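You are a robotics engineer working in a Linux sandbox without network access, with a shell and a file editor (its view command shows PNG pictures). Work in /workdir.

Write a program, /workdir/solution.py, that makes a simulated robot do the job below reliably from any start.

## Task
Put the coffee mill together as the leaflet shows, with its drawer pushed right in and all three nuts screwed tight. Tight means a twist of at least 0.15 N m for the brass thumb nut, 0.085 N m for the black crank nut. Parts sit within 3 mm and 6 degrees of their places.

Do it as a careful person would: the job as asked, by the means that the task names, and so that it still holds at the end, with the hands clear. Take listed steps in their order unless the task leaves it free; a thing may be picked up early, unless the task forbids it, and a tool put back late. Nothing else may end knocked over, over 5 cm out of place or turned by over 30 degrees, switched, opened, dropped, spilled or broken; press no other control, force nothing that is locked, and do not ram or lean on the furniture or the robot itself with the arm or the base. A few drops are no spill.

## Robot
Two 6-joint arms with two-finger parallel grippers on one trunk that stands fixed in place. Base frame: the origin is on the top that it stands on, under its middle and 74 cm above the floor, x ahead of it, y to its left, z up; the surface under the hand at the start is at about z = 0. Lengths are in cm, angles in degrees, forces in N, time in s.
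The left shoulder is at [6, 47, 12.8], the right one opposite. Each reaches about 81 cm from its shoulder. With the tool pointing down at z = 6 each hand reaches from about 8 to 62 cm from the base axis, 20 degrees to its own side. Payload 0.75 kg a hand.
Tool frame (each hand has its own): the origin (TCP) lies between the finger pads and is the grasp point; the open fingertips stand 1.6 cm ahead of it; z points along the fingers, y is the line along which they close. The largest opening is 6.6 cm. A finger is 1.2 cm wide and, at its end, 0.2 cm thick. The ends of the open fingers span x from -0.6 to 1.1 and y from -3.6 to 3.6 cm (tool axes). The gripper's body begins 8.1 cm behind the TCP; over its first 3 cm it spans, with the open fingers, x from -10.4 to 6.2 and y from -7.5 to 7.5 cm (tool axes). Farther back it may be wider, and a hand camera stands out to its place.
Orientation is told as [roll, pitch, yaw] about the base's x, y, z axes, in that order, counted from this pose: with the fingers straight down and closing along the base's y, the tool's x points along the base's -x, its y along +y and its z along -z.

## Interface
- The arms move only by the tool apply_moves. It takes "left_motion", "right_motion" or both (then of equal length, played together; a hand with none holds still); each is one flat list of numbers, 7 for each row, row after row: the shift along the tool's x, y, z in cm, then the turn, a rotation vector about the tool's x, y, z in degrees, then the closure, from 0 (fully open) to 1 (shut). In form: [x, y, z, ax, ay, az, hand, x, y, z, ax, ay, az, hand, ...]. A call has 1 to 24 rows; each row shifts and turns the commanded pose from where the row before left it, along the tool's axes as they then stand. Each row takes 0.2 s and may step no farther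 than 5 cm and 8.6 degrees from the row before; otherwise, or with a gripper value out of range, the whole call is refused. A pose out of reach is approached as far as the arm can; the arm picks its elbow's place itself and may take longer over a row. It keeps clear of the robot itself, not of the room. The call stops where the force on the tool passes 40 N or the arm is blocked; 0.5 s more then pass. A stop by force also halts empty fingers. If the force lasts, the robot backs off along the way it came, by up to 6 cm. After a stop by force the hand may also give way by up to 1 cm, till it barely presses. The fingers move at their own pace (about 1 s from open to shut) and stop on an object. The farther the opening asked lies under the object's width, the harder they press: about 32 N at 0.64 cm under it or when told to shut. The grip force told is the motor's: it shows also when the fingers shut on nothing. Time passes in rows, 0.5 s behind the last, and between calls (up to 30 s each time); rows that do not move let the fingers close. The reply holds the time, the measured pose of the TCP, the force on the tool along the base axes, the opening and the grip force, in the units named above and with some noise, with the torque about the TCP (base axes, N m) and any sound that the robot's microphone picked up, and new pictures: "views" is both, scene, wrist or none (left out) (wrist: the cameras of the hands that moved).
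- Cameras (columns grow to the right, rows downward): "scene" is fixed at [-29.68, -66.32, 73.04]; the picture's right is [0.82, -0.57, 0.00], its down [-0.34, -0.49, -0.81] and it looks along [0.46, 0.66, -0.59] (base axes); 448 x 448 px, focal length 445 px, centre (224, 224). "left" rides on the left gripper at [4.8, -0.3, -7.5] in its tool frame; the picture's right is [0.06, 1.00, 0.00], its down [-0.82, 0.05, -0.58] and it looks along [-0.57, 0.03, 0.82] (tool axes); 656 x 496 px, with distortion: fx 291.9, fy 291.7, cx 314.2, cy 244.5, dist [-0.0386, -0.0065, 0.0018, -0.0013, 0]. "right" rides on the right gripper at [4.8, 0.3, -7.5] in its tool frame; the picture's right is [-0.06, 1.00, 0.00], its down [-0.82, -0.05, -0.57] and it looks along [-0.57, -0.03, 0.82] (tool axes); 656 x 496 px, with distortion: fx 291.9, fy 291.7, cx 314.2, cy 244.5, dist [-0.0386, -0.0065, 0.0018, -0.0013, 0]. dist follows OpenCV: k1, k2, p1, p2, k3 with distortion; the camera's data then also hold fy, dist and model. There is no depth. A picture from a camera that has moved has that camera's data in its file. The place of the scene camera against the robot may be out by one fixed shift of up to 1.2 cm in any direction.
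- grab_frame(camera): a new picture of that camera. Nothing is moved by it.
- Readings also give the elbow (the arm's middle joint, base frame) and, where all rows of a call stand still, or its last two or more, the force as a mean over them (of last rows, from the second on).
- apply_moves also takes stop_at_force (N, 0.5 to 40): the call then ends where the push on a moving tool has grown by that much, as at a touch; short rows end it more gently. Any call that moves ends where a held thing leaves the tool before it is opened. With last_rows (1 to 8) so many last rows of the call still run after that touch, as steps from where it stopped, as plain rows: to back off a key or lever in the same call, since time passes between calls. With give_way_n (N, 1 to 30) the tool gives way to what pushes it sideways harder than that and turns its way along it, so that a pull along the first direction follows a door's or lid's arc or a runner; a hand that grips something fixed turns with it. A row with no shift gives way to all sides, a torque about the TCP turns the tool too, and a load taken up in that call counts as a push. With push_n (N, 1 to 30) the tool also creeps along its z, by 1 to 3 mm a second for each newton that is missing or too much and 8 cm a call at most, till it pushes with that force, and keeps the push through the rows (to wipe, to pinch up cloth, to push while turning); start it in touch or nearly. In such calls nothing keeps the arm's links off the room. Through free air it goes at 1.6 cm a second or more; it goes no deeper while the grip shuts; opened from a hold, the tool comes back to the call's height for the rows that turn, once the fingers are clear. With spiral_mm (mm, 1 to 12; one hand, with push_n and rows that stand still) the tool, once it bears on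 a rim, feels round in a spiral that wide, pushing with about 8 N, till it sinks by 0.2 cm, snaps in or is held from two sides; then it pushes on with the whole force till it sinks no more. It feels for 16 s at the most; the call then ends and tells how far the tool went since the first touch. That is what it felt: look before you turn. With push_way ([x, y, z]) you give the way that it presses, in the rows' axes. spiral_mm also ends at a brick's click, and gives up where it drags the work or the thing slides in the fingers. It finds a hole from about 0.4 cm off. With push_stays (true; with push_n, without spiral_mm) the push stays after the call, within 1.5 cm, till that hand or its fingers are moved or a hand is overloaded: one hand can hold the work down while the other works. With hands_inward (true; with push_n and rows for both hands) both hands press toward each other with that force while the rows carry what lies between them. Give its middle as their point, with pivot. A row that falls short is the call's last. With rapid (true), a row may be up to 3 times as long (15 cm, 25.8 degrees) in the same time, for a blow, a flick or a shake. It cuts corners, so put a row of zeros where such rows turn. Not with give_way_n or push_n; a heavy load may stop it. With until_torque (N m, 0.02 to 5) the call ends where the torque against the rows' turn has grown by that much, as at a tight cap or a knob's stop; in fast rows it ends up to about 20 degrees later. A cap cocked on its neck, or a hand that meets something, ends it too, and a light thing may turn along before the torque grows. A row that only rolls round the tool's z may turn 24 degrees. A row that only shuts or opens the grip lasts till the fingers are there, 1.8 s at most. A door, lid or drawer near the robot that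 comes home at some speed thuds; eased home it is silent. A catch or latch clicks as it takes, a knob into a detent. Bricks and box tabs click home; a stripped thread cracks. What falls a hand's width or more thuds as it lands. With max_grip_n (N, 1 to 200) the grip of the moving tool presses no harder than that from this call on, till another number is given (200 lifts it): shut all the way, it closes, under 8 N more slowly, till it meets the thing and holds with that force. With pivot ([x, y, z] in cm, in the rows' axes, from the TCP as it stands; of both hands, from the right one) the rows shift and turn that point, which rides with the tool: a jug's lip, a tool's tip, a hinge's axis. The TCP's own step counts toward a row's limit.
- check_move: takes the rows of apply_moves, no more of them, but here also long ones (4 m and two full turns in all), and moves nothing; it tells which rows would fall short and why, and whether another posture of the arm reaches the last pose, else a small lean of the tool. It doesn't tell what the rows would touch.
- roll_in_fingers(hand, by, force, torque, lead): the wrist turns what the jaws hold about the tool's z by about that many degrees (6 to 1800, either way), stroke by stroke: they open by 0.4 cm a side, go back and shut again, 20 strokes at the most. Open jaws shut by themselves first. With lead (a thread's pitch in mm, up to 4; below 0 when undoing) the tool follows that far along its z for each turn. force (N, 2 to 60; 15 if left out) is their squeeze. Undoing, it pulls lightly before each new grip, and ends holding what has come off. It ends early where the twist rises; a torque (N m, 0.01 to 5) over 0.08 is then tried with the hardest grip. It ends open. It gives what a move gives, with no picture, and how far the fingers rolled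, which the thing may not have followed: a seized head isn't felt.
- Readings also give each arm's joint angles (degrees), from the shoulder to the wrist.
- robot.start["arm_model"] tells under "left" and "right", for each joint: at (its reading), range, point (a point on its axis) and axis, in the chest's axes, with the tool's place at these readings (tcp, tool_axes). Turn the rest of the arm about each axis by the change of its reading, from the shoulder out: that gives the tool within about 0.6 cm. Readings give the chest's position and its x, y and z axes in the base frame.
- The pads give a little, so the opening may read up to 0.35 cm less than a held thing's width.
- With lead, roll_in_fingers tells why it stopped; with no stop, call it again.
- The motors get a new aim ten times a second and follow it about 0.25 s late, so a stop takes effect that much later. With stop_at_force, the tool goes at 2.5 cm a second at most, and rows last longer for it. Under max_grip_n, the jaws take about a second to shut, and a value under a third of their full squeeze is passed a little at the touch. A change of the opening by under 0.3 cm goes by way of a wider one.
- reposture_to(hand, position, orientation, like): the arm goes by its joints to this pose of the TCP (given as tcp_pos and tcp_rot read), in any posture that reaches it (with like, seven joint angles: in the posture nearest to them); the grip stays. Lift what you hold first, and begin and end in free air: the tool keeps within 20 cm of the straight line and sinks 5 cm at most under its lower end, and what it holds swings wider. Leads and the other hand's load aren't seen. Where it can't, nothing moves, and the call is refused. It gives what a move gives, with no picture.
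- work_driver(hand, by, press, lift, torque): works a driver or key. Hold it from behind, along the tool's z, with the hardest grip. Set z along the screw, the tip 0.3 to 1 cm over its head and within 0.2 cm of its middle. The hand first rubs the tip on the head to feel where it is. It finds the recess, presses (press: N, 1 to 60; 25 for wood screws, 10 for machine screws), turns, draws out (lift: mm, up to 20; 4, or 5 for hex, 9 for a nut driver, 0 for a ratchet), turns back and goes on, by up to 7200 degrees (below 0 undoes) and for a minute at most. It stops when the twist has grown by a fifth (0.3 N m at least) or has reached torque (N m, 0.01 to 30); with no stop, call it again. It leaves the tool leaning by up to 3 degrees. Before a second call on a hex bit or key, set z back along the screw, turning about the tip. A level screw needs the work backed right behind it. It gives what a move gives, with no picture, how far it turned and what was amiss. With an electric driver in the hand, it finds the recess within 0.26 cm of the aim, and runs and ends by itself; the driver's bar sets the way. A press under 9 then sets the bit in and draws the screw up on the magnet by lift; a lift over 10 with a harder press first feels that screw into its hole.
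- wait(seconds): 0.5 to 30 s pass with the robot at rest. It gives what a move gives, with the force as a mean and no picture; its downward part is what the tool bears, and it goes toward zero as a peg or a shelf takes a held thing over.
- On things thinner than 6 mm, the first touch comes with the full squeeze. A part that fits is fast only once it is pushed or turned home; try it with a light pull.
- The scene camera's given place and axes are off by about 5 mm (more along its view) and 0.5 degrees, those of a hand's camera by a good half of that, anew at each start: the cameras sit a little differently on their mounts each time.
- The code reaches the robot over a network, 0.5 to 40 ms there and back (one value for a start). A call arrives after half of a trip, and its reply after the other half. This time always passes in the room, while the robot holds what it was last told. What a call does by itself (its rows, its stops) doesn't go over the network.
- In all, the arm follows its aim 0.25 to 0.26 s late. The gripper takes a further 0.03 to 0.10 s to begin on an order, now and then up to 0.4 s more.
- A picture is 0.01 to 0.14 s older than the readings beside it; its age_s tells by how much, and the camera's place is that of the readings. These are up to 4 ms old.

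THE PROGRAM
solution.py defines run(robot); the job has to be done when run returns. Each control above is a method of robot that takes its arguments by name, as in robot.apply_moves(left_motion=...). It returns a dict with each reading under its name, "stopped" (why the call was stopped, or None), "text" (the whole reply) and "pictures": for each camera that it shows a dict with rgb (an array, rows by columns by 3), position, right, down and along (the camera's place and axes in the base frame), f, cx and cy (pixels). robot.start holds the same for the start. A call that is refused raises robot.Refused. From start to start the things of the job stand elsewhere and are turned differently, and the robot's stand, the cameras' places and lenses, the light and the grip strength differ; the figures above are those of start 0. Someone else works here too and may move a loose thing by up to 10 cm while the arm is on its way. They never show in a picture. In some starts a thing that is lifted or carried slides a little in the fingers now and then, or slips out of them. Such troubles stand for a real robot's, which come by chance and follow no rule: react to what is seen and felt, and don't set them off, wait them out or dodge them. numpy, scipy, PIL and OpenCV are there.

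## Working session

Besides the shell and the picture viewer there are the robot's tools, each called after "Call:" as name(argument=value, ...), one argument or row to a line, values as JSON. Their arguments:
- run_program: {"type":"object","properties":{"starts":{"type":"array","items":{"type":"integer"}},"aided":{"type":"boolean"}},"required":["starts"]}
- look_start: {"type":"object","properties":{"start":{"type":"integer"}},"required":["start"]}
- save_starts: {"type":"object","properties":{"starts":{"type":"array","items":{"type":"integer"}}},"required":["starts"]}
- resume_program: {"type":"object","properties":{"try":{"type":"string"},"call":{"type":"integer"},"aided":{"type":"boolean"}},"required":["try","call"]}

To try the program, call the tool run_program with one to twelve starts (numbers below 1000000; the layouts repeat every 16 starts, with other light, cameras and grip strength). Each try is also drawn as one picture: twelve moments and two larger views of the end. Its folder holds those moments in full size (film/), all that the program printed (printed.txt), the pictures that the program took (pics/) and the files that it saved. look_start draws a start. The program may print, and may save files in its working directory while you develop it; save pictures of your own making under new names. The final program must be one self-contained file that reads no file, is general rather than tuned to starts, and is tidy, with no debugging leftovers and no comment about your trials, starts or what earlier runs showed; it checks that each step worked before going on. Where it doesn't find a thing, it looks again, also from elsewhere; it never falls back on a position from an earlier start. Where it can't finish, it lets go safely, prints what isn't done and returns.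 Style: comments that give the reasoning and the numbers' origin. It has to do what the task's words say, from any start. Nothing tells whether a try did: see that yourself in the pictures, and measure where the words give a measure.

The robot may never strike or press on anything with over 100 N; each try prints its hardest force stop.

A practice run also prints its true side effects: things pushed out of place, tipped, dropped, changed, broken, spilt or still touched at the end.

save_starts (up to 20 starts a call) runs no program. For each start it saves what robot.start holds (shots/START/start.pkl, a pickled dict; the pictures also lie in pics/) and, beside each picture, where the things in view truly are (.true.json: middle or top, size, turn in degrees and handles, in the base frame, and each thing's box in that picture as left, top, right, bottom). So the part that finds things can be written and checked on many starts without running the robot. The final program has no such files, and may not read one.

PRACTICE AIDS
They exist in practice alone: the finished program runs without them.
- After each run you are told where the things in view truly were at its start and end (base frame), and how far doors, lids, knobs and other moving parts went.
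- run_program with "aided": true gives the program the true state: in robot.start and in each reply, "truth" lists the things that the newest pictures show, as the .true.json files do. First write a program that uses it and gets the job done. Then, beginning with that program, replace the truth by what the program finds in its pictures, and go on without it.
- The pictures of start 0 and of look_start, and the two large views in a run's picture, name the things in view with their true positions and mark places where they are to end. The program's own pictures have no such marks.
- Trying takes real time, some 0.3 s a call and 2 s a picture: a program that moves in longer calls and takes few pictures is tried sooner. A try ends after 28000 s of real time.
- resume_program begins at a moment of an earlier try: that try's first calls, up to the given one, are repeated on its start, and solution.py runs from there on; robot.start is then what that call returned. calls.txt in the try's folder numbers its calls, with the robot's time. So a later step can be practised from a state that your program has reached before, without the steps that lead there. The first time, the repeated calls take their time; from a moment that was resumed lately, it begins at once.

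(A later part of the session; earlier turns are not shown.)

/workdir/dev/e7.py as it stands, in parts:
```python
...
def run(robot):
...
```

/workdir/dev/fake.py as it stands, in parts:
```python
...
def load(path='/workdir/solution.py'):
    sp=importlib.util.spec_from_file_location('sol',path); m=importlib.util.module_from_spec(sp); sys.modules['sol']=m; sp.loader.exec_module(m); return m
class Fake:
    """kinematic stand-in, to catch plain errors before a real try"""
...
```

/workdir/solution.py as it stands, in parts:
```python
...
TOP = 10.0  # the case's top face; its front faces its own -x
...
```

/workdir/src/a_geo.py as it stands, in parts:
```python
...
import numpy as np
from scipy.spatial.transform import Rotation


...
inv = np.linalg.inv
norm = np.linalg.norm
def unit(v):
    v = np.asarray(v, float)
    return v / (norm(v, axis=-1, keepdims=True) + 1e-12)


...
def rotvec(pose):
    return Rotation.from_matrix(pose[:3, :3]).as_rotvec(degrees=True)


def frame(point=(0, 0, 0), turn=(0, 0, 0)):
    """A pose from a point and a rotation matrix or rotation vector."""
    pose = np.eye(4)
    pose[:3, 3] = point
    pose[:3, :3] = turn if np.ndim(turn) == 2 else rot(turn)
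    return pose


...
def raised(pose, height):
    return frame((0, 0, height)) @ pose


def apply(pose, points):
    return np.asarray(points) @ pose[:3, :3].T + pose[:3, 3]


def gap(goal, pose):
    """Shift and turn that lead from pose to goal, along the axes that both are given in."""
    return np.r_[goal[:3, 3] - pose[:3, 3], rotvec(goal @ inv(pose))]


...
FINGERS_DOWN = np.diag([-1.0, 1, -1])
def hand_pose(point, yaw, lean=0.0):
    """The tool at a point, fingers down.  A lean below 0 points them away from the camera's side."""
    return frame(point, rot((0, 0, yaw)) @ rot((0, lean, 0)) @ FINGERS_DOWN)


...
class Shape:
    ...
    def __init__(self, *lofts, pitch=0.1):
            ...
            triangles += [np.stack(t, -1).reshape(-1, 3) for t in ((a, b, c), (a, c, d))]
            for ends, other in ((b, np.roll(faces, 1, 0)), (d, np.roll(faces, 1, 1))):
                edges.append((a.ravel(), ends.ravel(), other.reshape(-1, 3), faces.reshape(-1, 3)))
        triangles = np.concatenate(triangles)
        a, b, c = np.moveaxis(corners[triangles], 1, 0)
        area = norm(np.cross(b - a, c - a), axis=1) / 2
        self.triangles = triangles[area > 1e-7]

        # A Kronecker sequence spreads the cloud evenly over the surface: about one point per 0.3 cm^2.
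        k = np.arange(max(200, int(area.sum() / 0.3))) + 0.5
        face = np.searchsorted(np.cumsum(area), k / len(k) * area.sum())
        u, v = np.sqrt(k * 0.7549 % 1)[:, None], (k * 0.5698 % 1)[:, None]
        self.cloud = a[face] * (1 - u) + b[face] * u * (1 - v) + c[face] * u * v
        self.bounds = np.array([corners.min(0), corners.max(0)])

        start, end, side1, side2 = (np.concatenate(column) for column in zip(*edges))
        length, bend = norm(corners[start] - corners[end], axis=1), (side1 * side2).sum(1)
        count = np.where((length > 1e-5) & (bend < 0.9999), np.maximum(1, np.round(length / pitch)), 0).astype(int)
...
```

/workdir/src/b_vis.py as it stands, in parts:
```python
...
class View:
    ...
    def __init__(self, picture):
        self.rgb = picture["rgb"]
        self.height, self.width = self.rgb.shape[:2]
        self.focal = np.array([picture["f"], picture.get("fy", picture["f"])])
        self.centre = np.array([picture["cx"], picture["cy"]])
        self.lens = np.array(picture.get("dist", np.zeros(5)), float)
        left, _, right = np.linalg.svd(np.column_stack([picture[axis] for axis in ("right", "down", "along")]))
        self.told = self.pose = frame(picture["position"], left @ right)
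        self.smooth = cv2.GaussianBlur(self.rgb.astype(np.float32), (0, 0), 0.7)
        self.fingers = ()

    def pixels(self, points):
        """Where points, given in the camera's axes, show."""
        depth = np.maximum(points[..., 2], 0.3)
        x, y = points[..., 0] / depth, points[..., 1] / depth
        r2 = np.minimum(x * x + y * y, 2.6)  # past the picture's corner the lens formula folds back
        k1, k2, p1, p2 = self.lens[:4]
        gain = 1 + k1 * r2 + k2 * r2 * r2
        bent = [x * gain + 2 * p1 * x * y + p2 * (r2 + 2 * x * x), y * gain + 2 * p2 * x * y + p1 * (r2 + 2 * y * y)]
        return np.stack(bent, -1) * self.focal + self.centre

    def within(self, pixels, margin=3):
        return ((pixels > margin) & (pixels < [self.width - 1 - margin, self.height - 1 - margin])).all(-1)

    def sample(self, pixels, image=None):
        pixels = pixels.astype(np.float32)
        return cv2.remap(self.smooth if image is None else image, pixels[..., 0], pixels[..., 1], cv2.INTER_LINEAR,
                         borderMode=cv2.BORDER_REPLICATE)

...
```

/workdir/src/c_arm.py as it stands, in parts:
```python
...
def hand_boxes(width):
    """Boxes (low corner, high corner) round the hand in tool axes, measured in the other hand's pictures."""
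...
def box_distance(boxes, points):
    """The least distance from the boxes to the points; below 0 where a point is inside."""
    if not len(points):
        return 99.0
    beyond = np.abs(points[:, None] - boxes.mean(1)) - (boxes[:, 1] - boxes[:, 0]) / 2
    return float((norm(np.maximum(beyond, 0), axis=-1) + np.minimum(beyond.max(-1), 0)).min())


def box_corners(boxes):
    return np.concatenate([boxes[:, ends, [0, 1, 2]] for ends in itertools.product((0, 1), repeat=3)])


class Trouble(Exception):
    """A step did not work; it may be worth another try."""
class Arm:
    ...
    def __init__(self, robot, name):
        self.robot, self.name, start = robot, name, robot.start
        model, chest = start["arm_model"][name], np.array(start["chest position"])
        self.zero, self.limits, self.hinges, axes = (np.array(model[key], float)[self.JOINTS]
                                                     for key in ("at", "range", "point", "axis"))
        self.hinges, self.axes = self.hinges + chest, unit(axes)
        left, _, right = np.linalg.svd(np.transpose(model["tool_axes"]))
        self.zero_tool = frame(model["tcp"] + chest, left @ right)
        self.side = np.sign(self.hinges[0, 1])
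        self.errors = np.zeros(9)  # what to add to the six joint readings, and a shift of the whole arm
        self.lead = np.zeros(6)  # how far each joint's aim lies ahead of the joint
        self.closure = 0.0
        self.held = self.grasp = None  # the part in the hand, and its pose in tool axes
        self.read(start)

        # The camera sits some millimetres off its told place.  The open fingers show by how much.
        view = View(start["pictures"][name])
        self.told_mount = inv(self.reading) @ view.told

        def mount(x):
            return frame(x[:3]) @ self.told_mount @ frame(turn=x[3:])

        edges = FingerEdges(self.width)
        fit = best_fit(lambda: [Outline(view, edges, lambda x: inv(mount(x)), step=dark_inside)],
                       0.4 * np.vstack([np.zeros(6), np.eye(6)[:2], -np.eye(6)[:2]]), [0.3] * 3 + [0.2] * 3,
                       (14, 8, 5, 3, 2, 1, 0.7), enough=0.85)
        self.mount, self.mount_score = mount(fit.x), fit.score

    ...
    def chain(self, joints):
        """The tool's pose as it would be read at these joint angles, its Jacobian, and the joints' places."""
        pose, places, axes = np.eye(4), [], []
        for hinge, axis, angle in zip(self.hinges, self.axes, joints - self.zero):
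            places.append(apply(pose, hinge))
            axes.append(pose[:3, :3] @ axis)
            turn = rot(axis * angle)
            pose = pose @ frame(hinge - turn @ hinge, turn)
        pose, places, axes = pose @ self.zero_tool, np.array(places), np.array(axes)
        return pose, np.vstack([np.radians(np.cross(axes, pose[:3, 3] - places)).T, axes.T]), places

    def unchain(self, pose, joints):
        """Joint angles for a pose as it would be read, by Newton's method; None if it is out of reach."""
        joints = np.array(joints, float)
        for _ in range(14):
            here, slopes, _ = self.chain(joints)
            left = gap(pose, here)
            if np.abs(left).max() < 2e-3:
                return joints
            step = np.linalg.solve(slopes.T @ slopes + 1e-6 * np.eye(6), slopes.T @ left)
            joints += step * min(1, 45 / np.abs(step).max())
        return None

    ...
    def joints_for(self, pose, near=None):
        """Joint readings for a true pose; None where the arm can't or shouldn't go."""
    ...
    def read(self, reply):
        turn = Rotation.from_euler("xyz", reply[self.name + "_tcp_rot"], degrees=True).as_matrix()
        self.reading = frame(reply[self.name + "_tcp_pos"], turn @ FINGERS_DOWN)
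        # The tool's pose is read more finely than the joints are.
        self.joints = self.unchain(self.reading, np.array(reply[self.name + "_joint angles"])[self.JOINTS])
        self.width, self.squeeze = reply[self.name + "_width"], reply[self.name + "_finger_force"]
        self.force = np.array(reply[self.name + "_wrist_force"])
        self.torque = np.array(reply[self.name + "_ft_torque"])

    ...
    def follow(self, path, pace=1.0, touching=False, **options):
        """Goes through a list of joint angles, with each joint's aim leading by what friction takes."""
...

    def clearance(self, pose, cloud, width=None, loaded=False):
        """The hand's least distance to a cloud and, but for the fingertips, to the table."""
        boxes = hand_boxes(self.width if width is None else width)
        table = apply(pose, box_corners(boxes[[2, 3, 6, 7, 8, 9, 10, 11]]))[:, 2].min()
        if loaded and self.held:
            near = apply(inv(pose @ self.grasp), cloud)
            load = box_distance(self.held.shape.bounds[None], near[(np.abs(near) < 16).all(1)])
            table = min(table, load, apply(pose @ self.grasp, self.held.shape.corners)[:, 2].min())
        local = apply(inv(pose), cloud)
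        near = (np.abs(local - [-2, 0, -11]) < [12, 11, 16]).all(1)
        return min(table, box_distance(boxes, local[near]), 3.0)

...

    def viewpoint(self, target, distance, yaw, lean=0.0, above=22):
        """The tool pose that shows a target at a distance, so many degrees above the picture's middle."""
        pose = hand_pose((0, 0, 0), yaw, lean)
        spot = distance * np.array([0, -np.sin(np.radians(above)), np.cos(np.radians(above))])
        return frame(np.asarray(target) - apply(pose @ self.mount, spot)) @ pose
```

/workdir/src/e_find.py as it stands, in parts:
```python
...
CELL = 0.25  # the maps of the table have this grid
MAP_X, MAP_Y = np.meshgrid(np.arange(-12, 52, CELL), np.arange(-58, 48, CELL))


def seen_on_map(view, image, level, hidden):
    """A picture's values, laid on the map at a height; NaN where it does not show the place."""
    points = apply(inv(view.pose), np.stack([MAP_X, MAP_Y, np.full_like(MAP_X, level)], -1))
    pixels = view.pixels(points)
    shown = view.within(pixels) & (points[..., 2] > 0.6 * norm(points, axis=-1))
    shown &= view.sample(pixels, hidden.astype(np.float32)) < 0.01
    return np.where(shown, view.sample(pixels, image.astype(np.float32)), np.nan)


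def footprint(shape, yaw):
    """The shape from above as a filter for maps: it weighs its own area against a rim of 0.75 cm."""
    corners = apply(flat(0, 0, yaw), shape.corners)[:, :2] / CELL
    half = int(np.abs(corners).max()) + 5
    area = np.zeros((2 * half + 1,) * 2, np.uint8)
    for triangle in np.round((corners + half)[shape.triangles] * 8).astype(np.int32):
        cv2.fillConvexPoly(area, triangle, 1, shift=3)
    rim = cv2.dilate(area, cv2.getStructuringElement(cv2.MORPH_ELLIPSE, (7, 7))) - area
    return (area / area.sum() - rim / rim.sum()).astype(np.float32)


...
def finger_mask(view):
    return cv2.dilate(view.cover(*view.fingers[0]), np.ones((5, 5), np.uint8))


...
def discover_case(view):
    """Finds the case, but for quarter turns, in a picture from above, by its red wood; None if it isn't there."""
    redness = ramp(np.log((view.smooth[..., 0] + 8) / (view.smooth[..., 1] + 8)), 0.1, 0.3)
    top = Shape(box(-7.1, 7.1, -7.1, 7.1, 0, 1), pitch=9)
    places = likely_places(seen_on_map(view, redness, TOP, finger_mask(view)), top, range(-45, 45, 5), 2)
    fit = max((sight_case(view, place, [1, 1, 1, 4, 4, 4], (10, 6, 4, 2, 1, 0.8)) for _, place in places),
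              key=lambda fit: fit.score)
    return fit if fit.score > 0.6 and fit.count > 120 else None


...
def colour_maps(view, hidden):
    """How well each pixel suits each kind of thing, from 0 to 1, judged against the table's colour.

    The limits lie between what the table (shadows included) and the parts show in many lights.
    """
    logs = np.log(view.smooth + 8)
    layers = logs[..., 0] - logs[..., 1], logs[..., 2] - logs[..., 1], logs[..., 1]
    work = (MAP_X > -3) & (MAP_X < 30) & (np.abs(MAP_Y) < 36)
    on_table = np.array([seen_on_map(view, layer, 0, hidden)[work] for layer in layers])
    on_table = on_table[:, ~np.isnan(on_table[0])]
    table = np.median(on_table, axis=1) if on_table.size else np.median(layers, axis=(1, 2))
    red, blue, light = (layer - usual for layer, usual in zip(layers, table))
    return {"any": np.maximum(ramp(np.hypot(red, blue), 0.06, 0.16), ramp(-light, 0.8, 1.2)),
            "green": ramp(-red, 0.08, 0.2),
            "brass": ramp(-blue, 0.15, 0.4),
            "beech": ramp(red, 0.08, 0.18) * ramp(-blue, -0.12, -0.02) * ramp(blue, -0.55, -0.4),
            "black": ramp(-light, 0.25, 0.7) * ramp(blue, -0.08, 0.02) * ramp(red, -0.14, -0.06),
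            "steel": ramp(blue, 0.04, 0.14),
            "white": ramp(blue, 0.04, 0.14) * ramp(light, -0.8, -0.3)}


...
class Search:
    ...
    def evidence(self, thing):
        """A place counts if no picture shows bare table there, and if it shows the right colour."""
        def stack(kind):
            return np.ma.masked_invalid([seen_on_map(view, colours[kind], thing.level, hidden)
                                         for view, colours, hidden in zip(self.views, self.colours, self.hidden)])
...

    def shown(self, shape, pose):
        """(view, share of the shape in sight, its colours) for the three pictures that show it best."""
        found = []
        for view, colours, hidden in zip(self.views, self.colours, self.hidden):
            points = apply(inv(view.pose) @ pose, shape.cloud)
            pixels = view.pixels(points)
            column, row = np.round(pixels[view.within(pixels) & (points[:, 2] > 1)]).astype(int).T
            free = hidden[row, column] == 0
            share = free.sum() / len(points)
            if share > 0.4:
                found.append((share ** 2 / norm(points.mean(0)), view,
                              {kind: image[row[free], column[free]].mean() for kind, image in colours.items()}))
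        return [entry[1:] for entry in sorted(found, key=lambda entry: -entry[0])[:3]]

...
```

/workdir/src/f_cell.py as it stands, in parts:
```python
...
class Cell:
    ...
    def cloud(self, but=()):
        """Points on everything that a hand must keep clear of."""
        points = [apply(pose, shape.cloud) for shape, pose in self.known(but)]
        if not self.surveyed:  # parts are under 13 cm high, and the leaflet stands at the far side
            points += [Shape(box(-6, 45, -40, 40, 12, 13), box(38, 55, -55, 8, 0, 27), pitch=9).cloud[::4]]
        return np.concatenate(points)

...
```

```bash
cd /workdir && cat src/f_cell.py dev/e7.py dev/fake.py dev/dbg.py dev/t12.py dev/t13.py dev/t14.py; cat dev/t8.py
```

```text
# ------------------------------------------------------------------------------- what stands where

class Cell:
    """The two arms and all that is known about the table."""

    def __init__(self, robot):
        self.robot = robot
        self.arms = self.left, self.right = Arm(robot, "left"), Arm(robot, "right")
        self.case = Thing("case", CASE)
        self.leaflet = Thing("leaflet", LEAFLET, "any", 0.3)
        self.hopper = Thing("hopper", HOPPER, "green", 0.4, 180)
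        self.drawer = Thing("drawer", DRAWER, "beech", 2, 360)
        self.block = Thing("spindle block", BLOCK, "beech", 1.5, 90)
        self.spindle = Thing("spindle", SPINDLE, "steel", 1, 60)
        self.cover = Thing("cover", COVER, "brass", 0.2)
        self.crank = Thing("crank", CRANK, "steel", 0.4, 360)
        self.burr = Thing("ring burr", BURR, "black", 2.1)
        self.collar = Thing("collar", COLLAR, "black", 0.6, 60)
        self.crank_nut = Thing("crank nut", CRANK_NUT, "black", 1)
        self.bush = Thing("bush", BUSH, "white", 1.7)
        self.thumb_nuts = [Thing("thumb nut", THUMB_NUT, "brass", 2) for _ in STUDS]
        # Large things are sought first: their knobs and bosses could pass for the small ones.
        self.loose = [self.hopper, self.drawer, self.block, self.spindle, self.cover, self.crank, self.burr,
                      self.collar, self.crank_nut, self.bush, *self.thumb_nuts]
        self.mounted = {}  # part: its pose in the case's axes
        self.surveyed = False

    def on_case(self, case=None, but=()):
        case = self.case.pose if case is None else case
        return [(part.shape, case @ pose) for part, pose in self.mounted.items() if part not in but]

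    def known(self, but=()):
        """(shape, pose) of everything whose place is known."""
        things = [thing for thing in (self.case, self.leaflet, *self.loose) if thing.pose is not None and thing not in but]
        return [(MAST, frame()), *((ARM_FOOT, flat(*arm.hinges[0, :2])) for arm in self.arms),
                *((thing.shape, thing.pose) for thing in things), *self.on_case(but=but)]

    def cloud(self, but=()):
        """Points on everything that a hand must keep clear of."""
        points = [apply(pose, shape.cloud) for shape, pose in self.known(but)]
        if not self.surveyed:  # parts are under 13 cm high, and the leaflet stands at the far side
            points += [Shape(box(-6, 45, -40, 40, 12, 13), box(38, 55, -55, 8, 0, 27), pitch=9).cloud[::4]]
        return np.concatenate(points)

    def rest(self, arm):
        if norm((arm.tool - arm.rest_pose())[:3, 3]) > 2:
            arm.travel(arm.rest_pose(), self.cloud())

    def other(self, arm):
        return self.right if arm is self.left else self.left

    def view_from(self, arm, target, distance, yaw, lean=0, above=22):
        """A picture of a target, from as near the wanted side as the arm can get; None if it can't."""
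        cloud = self.cloud()
        for turn, more in itertools.product((0, 20, -20, 45, -45), (0, 7, -7, 15, -15)):
            pose = arm.viewpoint(target, distance, yaw + turn, lean + more, above)
            if arm.clearance(pose, cloud) > 1.5 and arm.route(pose, cloud):
                arm.travel(pose, cloud)
                return arm.look()
        return None

    def tour(self, arm, stops, turn=0):
        """Pictures from a list of stops given for the left arm; the right arm's are their mirror image."""
        self.rest(self.other(arm))
        views = [self.view_from(arm, (x, y * arm.side, z), distance, (yaw + turn) * arm.side, lean, above)
                 for (x, y, z), distance, yaw, lean, above in stops]
        return [view for view in views if view]

    def survey(self):
        """Finds the case, learns the arms' errors from it, and finds the parts."""
        # target, distance, yaw, lean, degrees above the picture's middle
        middle = [((19, 0, TOP), 23, -70, 0, 12), ((19, 0, TOP), 20, -10, 0, 10), ((19, 0, TOP), 20, -135, 0, 8)]
        views, sightings = [], []
        for arm in self.arms:
            for turn in (0, 25, -25):
                new = self.tour(arm, middle, turn)
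                views += new
                sightings += filter(None, map(discover_case, new))
                if sum(fit.view.arm is arm for fit in sightings) >= 3:
                    break
            else:
                raise Trouble(f"the {arm.name} hand's camera does not find the case")
            views += self.tour(arm, self.SIDE_STOPS)
        sightings = face_case(sightings)
        self.case.pose, misfits = calibrate(sightings)
        while misfits.max() > 4 and len(sightings) > 4:  # one that disagrees is a wrong fit
            del sightings[misfits.argmax()]
            self.case.pose, misfits = calibrate(sightings)
        for view in views:
            view.pose = view.arm.tool_at(view.joints) @ view.arm.mount
        search = Search(views, self.known())
        self.leaflet.pose = likely_places(search.evidence(self.leaflet), LEAFLET, range(-20, 21, 4), 1)[0][1]
        search.account_for(LEAFLET, self.leaflet.pose)
        self.surveyed = True
        self.identify(search, [thing for thing in self.loose if thing is not self.spindle])

    SIDE_STOPS = [((6, 12, 0), 30, -100, 0, 22), ((7, 22, 0), 28, -170, 0, 22), ((20, 20, 0), 30, -170, 0, 24),
                  ((5, 30, 0), 28, -100, 14, 24), ((20, 30, 0), 29, -60, 10, 24), ((32, 16, 0), 31, -20, 0, 24)]

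    def identify(self, search, things):
        for thing in things:
            fit = search.find(thing)
            thing.pose = fit.pose if fit else None
            if fit:
                search.account_for(thing.shape, thing.pose)
            if fit and thing is self.block:
                self.spindle.pose = raised(thing.pose, 0.7)
                search.account_for(SPINDLE, self.spindle.pose)


import pickle
def run(robot):
    log=[]; tag=['survey']
    look=Arm.look
    def rec(a):
        g=robot.grab_frame
        class P:
            def grab_frame(s,camera):
                o=g(camera=camera); log.append(dict(name=a.name,pic=o['pictures'][camera],tag=tag[0],joints=a.joints,width=a.width,truth=o.get('truth'),errors=a.errors)); return o
        a.robot=P(); v=look(a); a.robot=robot; return v
    Arm.look=rec
    c=Cell(robot); c.survey(); print([t.name for t in c.loose if t.pose is None])
    try:
      for a,things in((c.right,[c.cover,c.crank,c.collar,c.crank_nut,c.bush,*c.thumb_nuts]),(c.left,[c.hopper,c.drawer,c.burr,c.spindle,c.case])):
        c.rest(c.other(a))
        for t in things:
            if t.pose is None: continue
            tag[0]=t.name; cloud=c.cloud(); mid=apply(t.pose,t.shape.bounds.mean(0)); size=np.ptp(t.shape.bounds,axis=0).max()
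            if t is c.case: mid=apply(t.pose,(-6.4,0,3.5)); size=9
            done=[]
            for lean,dist,want in((-50,11.5+size*.55,1),(-35,11.5+size*.55,1),(0,10+size*.6,1)):
                C=[]
                for yaw in range(-180,180,15):
                    if t is c.case and abs(yaw)>70: continue
                    for dl in(0,8):
                        T=a.viewpoint(mid,dist,yaw,lean+dl,4 if size<5 else 10)
                        cl=a.clearance(T,cloud)
                        if cl>1 and T[2,3]>2.3: C.append((min(cl,2)-dl/8-3*any(abs(wrap(yaw-y))<50 for y in done),yaw,T))
                for _,yaw,T in sorted(C,key=lambda c:-c[0]):
                    if a.joints_for(T) is not None and a.route(T,cloud):
                        a.travel(T,cloud); a.play([np.zeros(6)]); a.look(); done.append(yaw); break
    finally:
      pickle.dump(dict(log=log,start=robot.start,poses={t.name+str(i):t.pose for i,t in enumerate([c.case,*c.loose])},errors={a.name:a.errors for a in c.arms}),open('log.pkl','wb'))
import pickle,numpy as np,importlib.util,sys,time
def load(path='/workdir/solution.py'):
    sp=importlib.util.spec_from_file_location('sol',path); m=importlib.util.module_from_spec(sp); sys.modules['sol']=m; sp.loader.exec_module(m); return m
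class Fake:
    """kinematic stand-in, to catch plain errors before a real try"""
    class Refused(Exception): pass
    def __init__(s,S,n):
        s.S=S; s.start=pickle.load(open(f'/workdir/shots/{n}/start.pkl','rb')); s.o=dict(s.start); s.arms={h:S.Arm(s,h) for h in('left','right')}; s.n=0; s.t=0
    def apply_moves(s,**k):
        S=s.S; s.n+=1
        for h,a in s.arms.items():
            if h+'_motion' not in k: continue
            R=np.reshape(k[h+'_motion'],(-1,7)); T=a.reading; q=a.joints; s.t+=.5+.2*len(R)
            for r in R:
                assert 0<=r[6]<=1 and np.linalg.norm(r[:3])<=5 and np.linalg.norm(r[3:6])<=8.6,r
                T=T@S.twist(r); q=a.unchain(T,q)
            s.o.update({h+'_tcp_pos':T[:3,3],h+'_tcp_rot':S.Rotation.from_matrix(T[:3,:3]@S.FINGERS_DOWN).as_euler('xyz',degrees=True),h+'_joint angles':np.insert(q,2,0),h+'_width':6.6*(1-r[6])}); a.read(s.o)
        return dict(s.o)
    def grab_frame(s,camera):
        a=s.arms[camera]; C=a.reading@a.told_mount
        if getattr(s,'pics',None):
            p=min((d['pic'] for d in s.pics if d['name']==camera),key=lambda p:np.linalg.norm(p['position']-C[:3,3])+20*np.linalg.norm(p['right']-C[:3,0])); return {'pictures':{camera:p}}
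        return {'pictures':{camera:dict(s.start['pictures'][camera],position=C[:3,3],right=C[:3,0],down=C[:3,1],along=C[:3,2])}}
if __name__=='__main__':
    import os; os.chdir('/workdir/tmp'); S=load(); r=Fake(S,int(sys.argv[1])); r.pics=len(sys.argv)>2 and pickle.load(open(f'/workdir/runs/{sys.argv[2]}/log.pkl','rb'))['log']; t=time.time(); S.run(r); print('calls',r.n,'sim',r.t,'cpu',time.time()-t)
import pickle,cv2,numpy as np,json
np.set_printoptions(precision=2,suppress=True,linewidth=200)
def montage(ims,cols,out='/workdir/tmp/m.png'):
    H=max(i.shape[0] for i in ims);W=max(i.shape[1] for i in ims)
    ims=[cv2.copyMakeBorder(i,0,H-i.shape[0],0,W-i.shape[1],0) for i in ims]
    while len(ims)%cols: ims.append(np.zeros_like(ims[0]))
    cv2.imwrite(out,np.vstack([np.hstack(ims[i:i+cols]) for i in range(0,len(ims),cols)]))
def pic(rgb,sc=1,gamma=.8,tag=None):
    im=cv2.resize((255*(rgb[:,:,::-1]/255.)**gamma).astype(np.uint8),None,fx=sc,fy=sc,interpolation=cv2.INTER_CUBIC if sc>1 else cv2.INTER_AREA)
    if tag: cv2.putText(im,str(tag),(3,14),0,0.5,(0,255,255),1)
    return im
def dots(im,uv,col,sc):
    for p in uv:
        if np.all(np.abs(p)<3000): cv2.circle(im,tuple(np.round(((p+0.5)*sc-0.5)*4).astype(int)),2 if sc<2 else 4,col,-1,cv2.LINE_AA,2)
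def overlay(fits,size=None,sc=1,tag=None,view=None,pad=14):
    """size: crop round the outlines and scale to that many pixels"""
    os=[(o,f.x) for f in fits for o in f.outlines]; view=view or os[0][0].view; os=[(o,x) for o,x in os if o.view is view]
    now=[o.at+o.across*o.shift(x)[:,None] for o,x in os]; u=np.concatenate(now)
    if size and len(u): lo,hi=np.maximum(u.min(0)-pad,0),np.minimum(u.max(0)+pad,[656,496]); sc=min(5,size/(hi-lo).max())
    im=pic(view.rgb,sc)
    for (o,x),p in zip(os,now):
        h=o.hits(x); dots(im,p[h],(0,255,255),sc); dots(im,p[~h],(255,0,255),sc)
    if size and len(u): im=im[int(lo[1]*sc):int(hi[1]*sc),int(lo[0]*sc):int(hi[0]*sc)].copy()
    if tag: cv2.putText(im,str(tag),(3,14),0,0.45,(255,255,255),1)
    return im
import sys; sys.path.insert(0,'/workdir/dev')
from dbg import *
import fake,os
os.system('cd /workdir; cat src/[a-e]_*.py > tmp/sol.py'); S=fake.load('/workdir/tmp/sol.py'); globals().update({k:v for k,v in vars(S).items() if k[0]!='_'})
class R: pass
def load(run):
    D=pickle.load(open(f'/workdir/runs/{run}/log.pkl','rb')); r=R(); r.start=D['start']; arms={n:Arm(r,n) for n in('left','right')}; views=[]; truth={}
    for d in D['log']:
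        a=arms[d['name']]; a.joints,a.width=d['joints'],d['width']; r.grab_frame=lambda camera:{'pictures':{camera:d['pic']}}
        v=a.look(); v.tag=d['tag']; views.append(v)
        for t in d['truth'] or []: truth[t['name']+(str(np.round(t['centre'][:2])) if 'thumb' in t['name'] else '')]=t
    return arms,views,truth
from t12 import *
import time
def cal(run,show=False):
    arms,views,truth=load(run); fits=[]
    for v in views:
        if v.tag!='case': continue
        t=time.time(); f=discover_case(v)
        if f is None: print('none'); continue
        fits.append(f)
        if 0: print(v.arm.name,'%.2f %d'%(f.score,f.count),f.pose[:3,3],rotvec(f.pose),'sd',np.sqrt(np.diag(f.cov)),'%.1fs'%(time.time()-t))
    fits=face_case(fits)
    case,chi=calibrate(fits)
    for v in views: v.pose=v.arm.tool_at(v.joints)@v.arm.mount
    if show: print(np.array([f.score for f in fits]),case[:3,3],yaw_of(case),chi,[a.errors for a in arms.values()])
    return arms,views,truth,case,fits
if __name__=='__main__':
    ims=[]
    for run in sys.argv[1:]:
        fits=cal(run,True)[-1]; ims+=[overlay([f],400) for f in fits[:1]+fits[4:5]]
    montage(ims,3)
from t13 import *
SH={'drawer':DRAWER,'block':BLOCK,'burr':BURR,'hopper':HOPPER,'bush':BUSH,'cover':COVER,'collar':COLLAR,'steel crank':CRANK,'thumb':THUMB_NUT,'crank nut':CRANK_NUT,'leaflet':LEAFLET,'case':CASE}
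def true_pose(t):
    n=t['name']; k=[k for k in SH if k in n and not(k in('burr','block') and 'steel' in n) and not (k=='hopper' and 'cover' in n)]
    if not k: return None,None
    k=k[0]; x,y,z=t['centre']; yaw=t['yaw']
    if k=='drawer': return k,flat(x,y,yaw+90)@flat(-3.94,0)
    if k=='steel crank': return k,flat(x,y,yaw)@flat(-1.4,0)
    if k=='leaflet': return k,flat(x,y,yaw+90)@flat(-9.65,0)
    return k,flat(x,y,yaw+90*(k=='case'))
if __name__=='__main__':
  import collections; C=collections.defaultdict(list)
  for run in sys.argv[1:]:
    arms,views,truth,case,fits=cal(run); P=[true_pose(t) for t in truth.values()]; P=[p for p in P if p[0]]
    fix=case@inv(dict(P)['case'])
    for v in views:
        hid=finger_mask(v); big=v.cover(CASE,inv(v.pose)@case)|v.cover(MAST,inv(v.pose))
        lg=np.log(v.smooth+8); F=np.dstack([lg[...,0]-lg[...,1],lg[...,2]-lg[...,1],lg[...,1]])
        m=[seen_on_map(v,F[...,k],0,hid|big)[(MAP_X>-3)&(MAP_X<30)&(np.abs(MAP_Y)<36)] for k in range(3)]; t0=np.nanmedian(m,1); C['t0'].append(t0[None])
        C['table'].append((np.array(m).T-t0)[~np.isnan(m[0])][::20])
        for k,T in P:
            if k in('leaflet',) or norm((fix@T-v.pose)[:3,3])>45: continue
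            mk=cv2.erode(v.cover(SH[k],inv(v.pose)@fix@T),np.ones((5,5),np.uint8))&~hid&(1 if k=='case' else ~big)
            if mk.sum()>10: C[k].append((F[mk>0]-t0)[np.random.randint(mk.sum(),size=100)])
  for k,c in C.items():
    c=np.concatenate(c); print('%-12s'%k,*[np.percentile(c[:,j],[3,15,50,85,97]) for j in range(3)])
import sys; sys.path.insert(0,'dev')
from hand import *
from kin import *
def hexl(af,z,n=36):
    a=np.arange(n)*2*np.pi/n; r=af/2/np.cos((a%(np.pi/3))-np.pi/6)
    return np.column_stack([r*np.cos(a),r*np.sin(a),np.full(n,z)])
def turn(L,deg): return L@rot((0,0,deg)).T
def ring(prof,n=36,c=(0,0)): return lathe(list(prof)+[prof[0]],n,c)
def burr(p):
    c,ri=p[:2]; return [ring([(ri,0),(2.4-c,0),(2.4,c),(2.4,2.2-c),(2.4-c,2.2),(ri,2.2)])]
def hopper(p):
    rf,tf,rb,rm,ri,w,te,rh,bw,zb,ro,rr,zo,rt,zl=p[:15]
    out=[ring([(rt,0),(rf,0),(rf,tf),(rb,tf),(rm,2.2),(4.2,4),(ri,4),(rm-.25,2.2),(rt,tf)],48),ring([(rr,zl),(ro,zl),(ro,zo),(rr,zo)])]
    for s in(0,180):
        out+=[turn(M,s) for M in(box(rf-.4,7.92-rh-.05,-w,w,0,te-.002),ring([(rh,0),(w,0),(w,te),(rh,te)],24,(7.92,0)),box(-bw,bw,ro-.25,ri,zb-.5,zb))]
    return out
def cover(p):
    t,ro,ri,z=p[:4]; return [ring([(ri,0),(4.3,0),(4.3,t),(ro,z),(ro,1.2),(ri,1.2)],48)]
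def collar(p):
    af,r,nd,ph=p[:4]; a=np.arange(72)*5.; rr=np.where(np.arange(72)%6==0,r-nd,r); o=lambda z:np.column_stack([rr*np.cos(np.radians(a+ph)),rr*np.sin(np.radians(a+ph)),np.full(72,z)])
    return [np.array([hexl(af,0,72),o(0),o(.9),hexl(af,.9,72),hexl(af,0,72)])]
def crank(p):
    af,rh,zh,w,za,xw,rw,zw,xk,rk,rk0,zk,rk2=p[:13]
    return [np.array([hexl(af,0),circle(rh,0),circle(rh,zh),hexl(af,zh),hexl(af,0)]),box(rh-.2,xk,-w,w,0,za),box(-xw,-rh+.2,-w,w,0,za),lathe([(0,0),(rw,0),(rw,zw-.2),(rw-.2,zw),(0,zw)],36,(-xw,0)),lathe([(0,0),(rk0,0),(rk0,.6),(rk,zk),(rk2,3.1),(0,3.1)],24,(xk,0))]
def bush(p):
    rs,zs,ri,c=p[:4]; return [ring([(ri,0),(rs,0),(rs,zs),(1.1,zs),(1.1,2-c),(1.1-c,2),(ri,2)])]
def tnut(p):
    rs,zs,r,c,zs2=p[:5]; return [lathe([(0,0),(rs,0),(rs,zs),(r,zs2),(r,2.65-c),(r-c,2.65),(0,2.65)])]
def cnut(p):
    r,z,r2=p[:3]; return [lathe([(0,0),(r,0),(r,z),(r2,1.8),(0,2.0)])]
def spindle(p):
    z0,r1,z1,rs,zh,af,zt,rt,b,zb,rc=p[:11]
    return [lathe([(0,z0),(1.55,z0),(1.55,z0+.4),(r1,z1),(rs,z1),(rs,zh),(af,zh),(af,zt),(rt,zt),(rt,12.55),(0,12.55)],24),capped(rrect(b,b,rc,0),rrect(b,b,rc,zb))]
def drawer(p):
    w,l,h,t,tf,zf,rk,xk,zk,zb,tb=p[:11]
    return [np.array([rect(0,0,0,0,zb),rect(0,l,-w,w,zb),rect(0,l,-w,w,h),rect(tb,l-t,-w+t,w-t,h),rect(tb,l-t,-w+t,w-t,.5),rect(l/2,l/2,0,0,.5)]),box(-tf,0,-3.3,3.3,0,zf),
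      lathe([(0,0),(.35,0),(.35,xk),(rk,xk),(rk,13-l),(0,13-l)],24)@rot((0,-90,0)).T+[0,0,zk]]
J={'burr':(burr,[.2,1.9],(25.4,14.4,0),[10,11,12]),
'hopper':(hopper,[3,.4,2.4,3.6,3.95,1.08,.4,.4,.6,3.6,1.2,.8,3.7,2.1,2.8],(38.1,8.9,-70),[6,7,8,9,10,12]),
'cover':(cover,[.2,1.7,1.2,.3],(17,-16.6,0),[26,27,28,32,33,44,46]),
'collar':(collar,[.9,1.8,.25,0],(23.4,-31.6,-65),[29,30,31]),
'crank':(crank,[.9,1.1,.7,.4,.4,3.3,1.3,1.2,6.6,1,.6,2.4,.8],(9.7-1.5*np.cos(np.radians(-76)),-19.9-1.5*np.sin(np.radians(-76)),-76),[32,33,34,44,45]),
'bush':(bush,[.75,1,.55,.1],(2.5,-23,0),[35,36,37,38,39]),
'tnut':(tnut,[.75,1.2,1.05,.15,1.4],(6.6,-5.8,0),[41,42,43,44,45,46]),
'cnut':(cnut,[1.1,1.3,.7],(4.9,-29.9,0),[38,39,40]),
'spindle':(spindle,[1.8,.9,4.2,.5,9.8,.48,11.4,.3,3.2,1.8,.6],(4.1,23.8,-113),[15,16,17,18,19]),
'drawer':(drawer,[2.8,10.3,4.2,.45,.5,4.7,.8,1.5,2.3,0,.45],(12.5-3.8*np.cos(np.radians(5)),11.9-3.8*np.sin(np.radians(5)),5),[0,13,14,15,16,18])}
if __name__=='__main__':
  D,am=load('005_start2',2); off={'left':np.array([-0.39,0.04,-0.05,0.15,0.85,-2.1]),'right':np.array([0.86,-0.16,0.2,-0.42,-1.88,0.9])}
  for d in D:
    h=d['cam']; K=Kin(am[h]); q=K.ik(d['tool'],np.array(d[h+'_joint angles'])[[0,1,3,4,5,6]]); d['tool']=K.fk(q+off[h])[0]
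  ims=[]
  for name in sys.argv[1:]:
    f,p0,(px,py,yaw),idx=J[name]; n=len(p0); sh=Shape(f(p0),.08); S=[D[i] for i in idx]
    def P(d,x,yw): return inv(d['tool']@d['C']@frame((0,0,0),x[3:6]))@frame(np.array([px,py,0])+x[:3],(0,0,yaw+yw))
    for d in S:
        best=None
        for s0 in[(0,0),(.4,0),(-.4,0),(0,.4),(0,-.4)]:
            t=Term(d['v'],sh,lambda x:P(d,x,0),lambda x:d['fing']); x,_=fit([t],np.r_[s0,np.zeros(4)],[.4,.4,.1,.2,.2,.3],(8,6,4,3,2),mean=np.zeros(6))
            if best is None or t.hit.mean()>best[0]: best=(t.hit.mean(),x)
        d['x']=best[1]
    terms=[Term(d['v'],sh,lambda x,d=d,o=n+1+6*k:P(d,x[o:o+6],x[n]),lambda x,d=d:d['fing'],make=lambda x:f(x[:n])) for k,d in enumerate(S)]
    for t in terms: t.pitch=.08
    dep=[list(range(n+1))+list(range(n+1+6*k,n+7+6*k)) for k in range(len(S))]
    x,cov=fit(terms,np.r_[p0,0,np.concatenate([d['x'] for d in S])],np.r_[[.3]*n,3,[.4,.4,.1,.2,.2,.3]*len(S)],(5,4,3,2,1.5,1,.8),dep=dep,mean=np.r_[p0,np.zeros(1+6*len(S))])
    print(name,x[:n+1].round(2).tolist()); print('   sd',np.sqrt(np.diag(cov))[:n].round(2).tolist(),'hit',np.array([t.hit.mean() for t in terms])); print('   mean shift',x[n+1:].reshape(-1,6).mean(0))
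    for t in terms[:5]:
        u=t.now; sc=min(3,330/(np.ptp(u,axis=0).max()+24)); ims.append(show([t],sc,'auto'))
  montage(ims,5,'tmp/m.png')
```

View /workdir/start0/pics/000_scene.png

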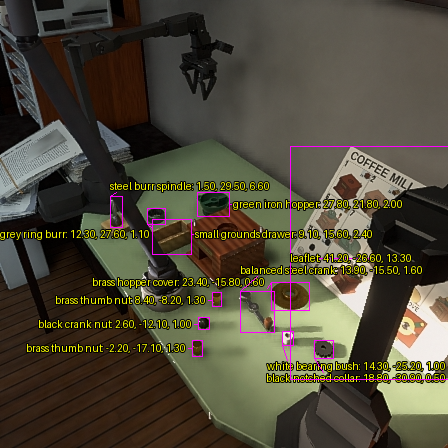

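```bash
cd /workdir && cat > dev/prof.py <<'E'
import sys,cProfile,pstats,os,pickle,time
sys.path.insert(0,'/workdir/dev'); import fake
os.chdir('/workdir/tmp'); S=fake.load(); r=fake.Fake(S,int(sys.argv[1])); r.pics=pickle.load(open(f'/workdir/runs/{sys.argv[2]}/log.pkl','rb'))['log']
cProfile.run('S.run(r)','p.out'); pstats.Stats('p.out').sort_stats('cumtime').print_stats(32)
E
timeout 550 python dev/prof.py 8 009_start8 | cut -c1-130 | tail -42; python -c "import numpy,scipy,cv2;print(numpy.__version__,scipy.__version__,cv2.__version__)"; nproc
```

```text
Mon Dec 21 19:31:45 2026    p.out

         13411494 function calls (13411486 primitive calls) in 180.696 seconds

   Ordered by: cumulative time
   List reduced from 411 to 32 due to restriction <32>

   ncalls  tottime  percall  cumtime  percall filename:lineno(function)
        1    0.000    0.000  180.701  180.701 {built-in method builtins.exec}
        1    0.000    0.000  180.701  180.701 <string>:1(<module>)
        1    0.106    0.106  180.700  180.700 /workdir/solution.py:1033(run)
      103    0.040    0.000  116.927    1.135 /workdir/solution.py:607(route)
     1238   13.171    0.011   92.019    0.074 /workdir/solution.py:592(path_is_clear)
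    11957   20.213    0.002   73.115    0.006 /workdir/solution.py:580(clearance)
       53    0.005    0.000   66.858    1.261 /workdir/solution.py:625(travel)
        1    0.001    0.001   58.578   58.578 /workdir/solution.py:990(survey)
   276795   35.485    0.000   35.485    0.000 {method 'reduce' of 'numpy.ufunc' objects}
        1    0.001    0.001   28.781   28.781 /workdir/solution.py:1021(identify)
       11    0.003    0.000   28.146    2.559 /workdir/solution.py:907(find)
     6000    0.957    0.000   26.944    0.004 /workdir/solution.py:452(unchain)
    32352    7.227    0.000   26.481    0.001 /workdir/solution.py:441(chain)
     4450    0.356    0.000   22.261    0.005 /workdir/solution.py:468(joints_for)
     1030    0.088    0.000   22.050    0.021 /workdir/solution.py:546(line)
   232315   20.843    0.000   20.940    0.000 /workdir/solution.py:55(apply)
    11957    6.486    0.001   19.408    0.002 /workdir/solution.py:390(box_distance)
        4    0.000    0.000   18.917    4.729 /workdir/solution.py:983(tour)
       18    0.002    0.000   18.040    1.002 /workdir/solution.py:973(view_from)
      492    0.572    0.001   17.450    0.035 /workdir/solution.py:709(seen_on_map)
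       12    0.006    0.001   16.008    1.334 /workdir/solution.py:875(evidence)
       24    0.007    0.000   15.708    0.654 /workdir/solution.py:877(stack)
    23948    0.226    0.000   15.510    0.001 {method 'all' of 'numpy.ndarray' objects}
      561    0.005    0.000   14.788    0.026 {built-in method builtins.all}
     1509    0.014    0.000   14.784    0.010 /workdir/solution.py:620(<genexpr>)
       45    0.413    0.009   13.647    0.303 /workdir/solution.py:312(__init__)
    26769    0.556    0.000   13.356    0.000 /workdir/solution.py:59(gap)
       33    0.003    0.000   11.327    0.343 /workdir/solution.py:896(judge)
       25    0.001    0.000   10.686    0.427 /workdir/solution.py:845(locate)
      566    0.770    0.001   10.639    0.019 /workdir/solution.py:267(search)


2.3.5 1.16.1 4.12.0
2
```

```bash
cd /workdir && cp -r src tmp/src_ctx2 && python - <<'E'
import re
def sub(f,a,b):
    s=open(f).read(); assert s.count(a)==1,(f,a,s.count(a)); open(f,'w').write(s.replace(a,b))
A,B,C,E,F=['src/'+n for n in('a_geo.py','b_vis.py','c_arm.py','e_find.py','f_cell.py')]
sub(A,'''    return Rotation.from_matrix(pose[:3, :3]).as_rotvec(degrees=True)
''','''    sine = (pose[[2, 0, 1], [1, 2, 0]] - pose[[1, 2, 0], [2, 0, 1]]) / 2
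    if norm(sine) < 1e-3 and pose[0, 0] + pose[1, 1] + pose[2, 2] > 2:  # OpenCV rounds tiny turns to none
        return np.degrees(sine)
    return np.degrees(cv2.Rodrigues(pose[:3, :3])[0].ravel())
''')
sub(A,'from scipy.spatial.transform import Rotation\n','from scipy.spatial import cKDTree\n')
sub(A,'''    return np.r_[goal[:3, 3] - pose[:3, 3], rotvec(goal @ inv(pose))]''','''    return np.concatenate([goal[:3, 3] - pose[:3, 3], rotvec(goal[:3, :3] @ pose[:3, :3].T)])''')
sub(A,'''about one point per 0.3 cm^2.
        k = np.arange(max(200, int(area.sum() / 0.3))) + 0.5''','''about one point per 0.3 cm^2.
        k = np.arange(np.clip(int(area.sum() / 0.3), 200, 3500)) + 0.5''')
sub(C,'''def box_corners(boxes):
    return np.concatenate([boxes[:, ends, [0, 1, 2]] for ends in itertools.product((0, 1), repeat=3)])
''','''def lowest(boxes, pose):
    """The height of the boxes' lowest corner."""
    return (boxes * pose[2, :3]).min(1).sum(1).min() + pose[2, 3]


def distance_to(cloud, boxes, pose, enough):
    """The least distance from boxes to a cloud (a k-d tree), but no more than enough."""
    middles, radii = apply(pose, boxes.mean(1)), norm(boxes[:, 1] - boxes[:, 0], axis=1) / 2
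    back = inv(pose)
    for k in np.flatnonzero(cloud.query(middles, distance_upper_bound=radii.max() + enough)[0] < radii + enough):
        near = cloud.data[cloud.query_ball_point(middles[k], radii[k] + max(enough, 0))]
        enough = min(enough, box_distance(boxes[k:k + 1], apply(back, near)))
    return enough
''')
sub(C,'''        self.hinges, self.axes = self.hinges + chest, unit(axes)
''','''        self.hinges, self.axes = self.hinges + chest, unit(axes)
        self.spins = np.zeros((6, 4, 4))  # each joint's turn is the exponential of this matrix times its angle
        self.spins[:, :3, :3] = np.cross(np.eye(3), self.axes[:, None])
        self.spins[:, :3, 3] = np.cross(self.hinges, self.axes)
''')
s=open(C).read(); i=s.index('        pose, places, axes = np.eye(4), [], []'); j=s.index('    def unchain')
s=s[:i]+'''        angles = np.radians(joints - self.zero)[:, None, None]
        turns = np.eye(4) + np.sin(angles) * self.spins + (1 - np.cos(angles)) * self.spins @ self.spins
        links = np.array(list(itertools.accumulate(turns, np.matmul)))
        places = (links[:, :3, :3] @ self.hinges[..., None])[..., 0] + links[:, :3, 3]
        axes = (links[:, :3, :3] @ self.axes[..., None])[..., 0]
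        pose = links[-1] @ self.zero_tool
        return pose, np.vstack([np.radians(np.cross(axes, pose[:3, 3] - places)).T, axes.T]), places

'''+s[j:]
i=s.index('    def clearance('); j=s.index('    def viewpoint')
s=s[:i]+'''    def clearance(self, pose, cloud, width=None, enough=3.0):
        """The hand's least distance to a cloud and, but for the fingertips, to the table."""
        boxes = hand_boxes(self.width if width is None else width)
        return distance_to(cloud, boxes, pose, min(enough, lowest(boxes[[2, 3, 6, 7, 8, 9, 10, 11]], pose)))

    def room(self, path, cloud):
        """The least distance that hand, load and forearm keep along a path, up to 2 cm."""
        least = 2.0
        for start, end in zip(path, path[1:]):
            for joints in np.linspace(start, end, 1 + int(np.ceil(np.abs(end - start).max() / 3))):
                pose, _, places = self.chain(joints + self.errors[:6])
                pose = frame(self.errors[6:]) @ pose
                forearm = cloud.query(np.linspace(places[2], places[4], 6), distance_upper_bound=6)[0].min()
                least = self.clearance(pose, cloud, enough=min(least, pose[2, 3] - 1.6, forearm - 4))  # 8 cm wide
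                if self.held:
                    load, where = self.held.shape.bounds[None], pose @ self.grasp
                    least = distance_to(cloud, load, where, min(least, lowest(load, where)))
                if least < 0.4:
                    return least
        return least

    def rest_pose(self, height=22):
        """Well to the arm's own side, clear of the other arm's work."""
        return hand_pose((22, 30 * self.side, height), -45 * self.side)

    def rise(self, pose, joints):
        """Joint angles straight above a pose, every 3 cm, as far as the arm reaches."""
        steps = [joints]
        while len(steps) < 8 and steps[-1] is not None:
            steps.append(self.joints_for(raised(pose, 3 * len(steps)), steps[-1]))
        return [step for step in steps if step is not None]

    def route(self, goal, cloud):
        """A clear path to goal: straight up, across in the joints' own arcs, straight down; or None."""
        joints = self.joints_for(goal)
        if joints is None:
            return None
        ups, downs = self.rise(self.tool, self.joints), self.rise(goal, joints)
        rooms = [[self.room([step, step], cloud) for step in steps] for steps in (ups, downs)]
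        vias = [[]] + [[self.joints_for(self.rest_pose(z))] for z in (18, 27)]
        best, most = None, 0.4
        for up, down, via in sorted(itertools.product(range(len(ups)), range(len(downs)), range(3)),
                                    key=lambda choice: max(choice[:2]) + sum(choice[:2]) / 2 + 7 * choice[2]):
            if min(rooms[0][up], rooms[1][down]) > most:
                room = self.room([ups[up], *vias[via], downs[down]], cloud)
                if room > most:
                    best, most = ups[1:up + 1] + vias[via] + downs[down::-1], room + 0.3
        return best

    def travel(self, goal, cloud, path=None):
        path = path or self.route(goal, cloud)
        if path is None:
            raise Trouble(f"the {self.name} arm has no clear way to {goal[:3, 3].round(1)}")
        stopped = self.follow(path)
        if stopped:
            raise Trouble(stopped)

'''+s[j:]
s=s.replace('''        turn = Rotation.from_euler("xyz", reply[self.name + "_tcp_rot"], degrees=True).as_matrix()
        self.reading = frame(reply[self.name + "_tcp_pos"], turn @ FINGERS_DOWN)''','''        roll, pitch, yaw = map(rot, np.diag(reply[self.name + "_tcp_rot"]))
        self.reading = frame(reply[self.name + "_tcp_pos"], yaw @ pitch @ roll @ FINGERS_DOWN)''')
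open(C,'w').write(s)
sub(F,'''        return np.concatenate(points)
''','''        return cKDTree(np.concatenate(points), leafsize=32, balanced_tree=False)
''')
sub(F,'''pitch=9).cloud[::4]]''','''pitch=9).cloud]''')
sub(F,'''            if arm.clearance(pose, cloud) > 1.5 and arm.route(pose, cloud):
                arm.travel(pose, cloud)
''','''            path = arm.clearance(pose, cloud) > 1.5 and arm.route(pose, cloud)
            if path:
                arm.travel(pose, cloud, path)
''')
s=open(E).read(); i=s.index('def seen_on_map'); j=s.index('def footprint')
s=s[:i]+'''def seen_on_map(view, images, level, hidden):
    """A picture's layers, laid on the map at a height; NaN where it does not show the place."""
    back = inv(view.pose).astype(np.float32)
    x, y, z = (MAP_X * row[0] + MAP_Y * row[1] + (level * row[2] + row[3]) for row in back[:3])
    ahead = x * x + y * y < 1.8 * z * np.abs(z)
    maps = np.full((len(images), *MAP_X.shape), np.nan, np.float32)
    if ahead.any():
        pixels = view.pixels(np.stack([x, y, z], -1))
        shown = ahead & view.within(pixels) & (view.sample(pixels, hidden.astype(np.float32)) < 0.01)
        maps[:, shown] = [view.sample(pixels, image.astype(np.float32))[shown] for image in images]
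    return maps


'''+s[j:]
s=s.replace("np.meshgrid(np.arange(-12, 52, CELL), np.arange(-58, 48, CELL))","np.float32(np.meshgrid(np.arange(-12, 52, CELL), np.arange(-58, 48, CELL)))")
s=s.replace("seen_on_map(view, redness, TOP, finger_mask(view)), top","seen_on_map(view, [redness], TOP, finger_mask(view))[0], top")
s=s.replace("np.array([seen_on_map(view, layer, 0, hidden)[work] for layer in layers])","seen_on_map(view, layers, 0, hidden)[:, work]")
i=s.index('        def stack(kind)'); j=s.index('    def shown')
s=s[:i]+'''        maps = np.ma.masked_invalid([seen_on_map(view, (colours["any"], colours[thing.colour]), thing.level, hidden)
                                     for view, colours, hidden in zip(self.views, self.colours, self.hidden)])
        return ((maps[:, 0].min(0) + maps[:, 1].mean(0)) / 2).filled(np.nan)

'''+s[j:]
open(E,'w').write(s)
sub(B,'''        return np.stack(bent, -1) * self.focal + self.centre''','''        return np.stack([bent[k] * self.focal[k] + self.centre[k] for k in (0, 1)], -1)''')
sub(B,'''        return ((pixels > margin) & (pixels < [self.width - 1 - margin, self.height - 1 - margin])).all(-1)''','''        u, v = pixels[..., 0], pixels[..., 1]
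        return (u > margin) & (u < self.width - 1 - margin) & (v > margin) & (v < self.height - 1 - margin)''')
sub(B,'''np.array([picture["f"], picture.get("fy", picture["f"])])''','''float(picture["f"]), float(picture["fy"])''')
sub(B,'''np.array([picture["cx"], picture["cy"]])''','''float(picture["cx"]), float(picture["cy"])''')
sub(B,'''np.array(picture.get("dist", np.zeros(5)), float)''','''[float(k) for k in picture["dist"]]''')
s=open('dev/fake.py').read().replace('S.Rotation','Rotation').replace('import pickle,','from scipy.spatial.transform import Rotation\nimport pickle,'); open('dev/fake.py','w').write(s)
s=open('dev/e7.py').read().replace("if a.joints_for(T) is not None and a.route(T,cloud):\n                        a.travel(T,cloud);","path=a.route(T,cloud)\n                    if path:\n                        a.travel(T,cloud,path);"); open('dev/e7.py','w').write(s)
E
cat src/[a-f]_*.py dev/e7.py > solution.py; timeout 550 python dev/prof.py 8 009_start8 | cut -c1-130 | tail -42 | head -36
```

```text
Mon Dec 21 19:33:33 2026    p.out

         5886217 function calls (5886201 primitive calls) in 51.300 seconds

   Ordered by: cumulative time
   List reduced from 461 to 32 due to restriction <32>

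   ncalls  tottime  percall  cumtime  percall filename:lineno(function)
        1    0.000    0.000   51.300   51.300 {built-in method builtins.exec}
        1    0.000    0.000   51.300   51.300 <string>:1(<module>)
        1    0.066    0.066   51.300   51.300 /workdir/solution.py:1058(run)
        1    0.001    0.001   31.153   31.153 /workdir/solution.py:1015(survey)
        1    0.001    0.001   20.611   20.611 /workdir/solution.py:1046(identify)
       11    0.006    0.001   19.979    1.816 /workdir/solution.py:931(find)
       68    0.015    0.000   14.652    0.215 /workdir/solution.py:629(route)
       45    0.477    0.011   14.345    0.319 /workdir/solution.py:316(__init__)
      832    1.175    0.001   12.633    0.015 /workdir/solution.py:602(room)
       33    0.004    0.000   12.249    0.371 /workdir/solution.py:920(judge)
       25    0.001    0.000   11.589    0.464 /workdir/solution.py:870(locate)
      566    0.672    0.001   11.022    0.019 /workdir/solution.py:271(search)
     8739    0.262    0.000    9.693    0.001 /workdir/solution.py:597(clearance)
     8739    3.749    0.000    8.230    0.001 /workdir/solution.py:407(distance_to)
      552    0.364    0.001    7.654    0.014 /workdir/solution.py:179(outline)
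     2460    4.519    0.002    7.042    0.003 /workdir/solution.py:190(hides)
    16042    2.169    0.000    5.791    0.000 /workdir/solution.py:459(chain)
       12    0.009    0.001    5.321    0.443 /workdir/solution.py:900(evidence)
       18    0.166    0.009    5.050    0.281 /workdir/solution.py:754(likely_places)
      240    0.782    0.003    4.578    0.019 /workdir/solution.py:730(seen_on_map)
        6    0.018    0.003    4.313    0.719 /workdir/solution.py:788(discover_case)
      265    4.095    0.015    4.095    0.015 {filter2D}
     2198    0.280    0.000    3.832    0.002 /workdir/solution.py:469(unchain)
       53    0.002    0.000    3.386    0.064 /workdir/solution.py:646(travel)
       53    0.039    0.001    2.980    0.056 /workdir/solution.py:540(follow)
       20    0.000    0.000    2.834    0.142 /workdir/solution.py:339(best_fit)
```

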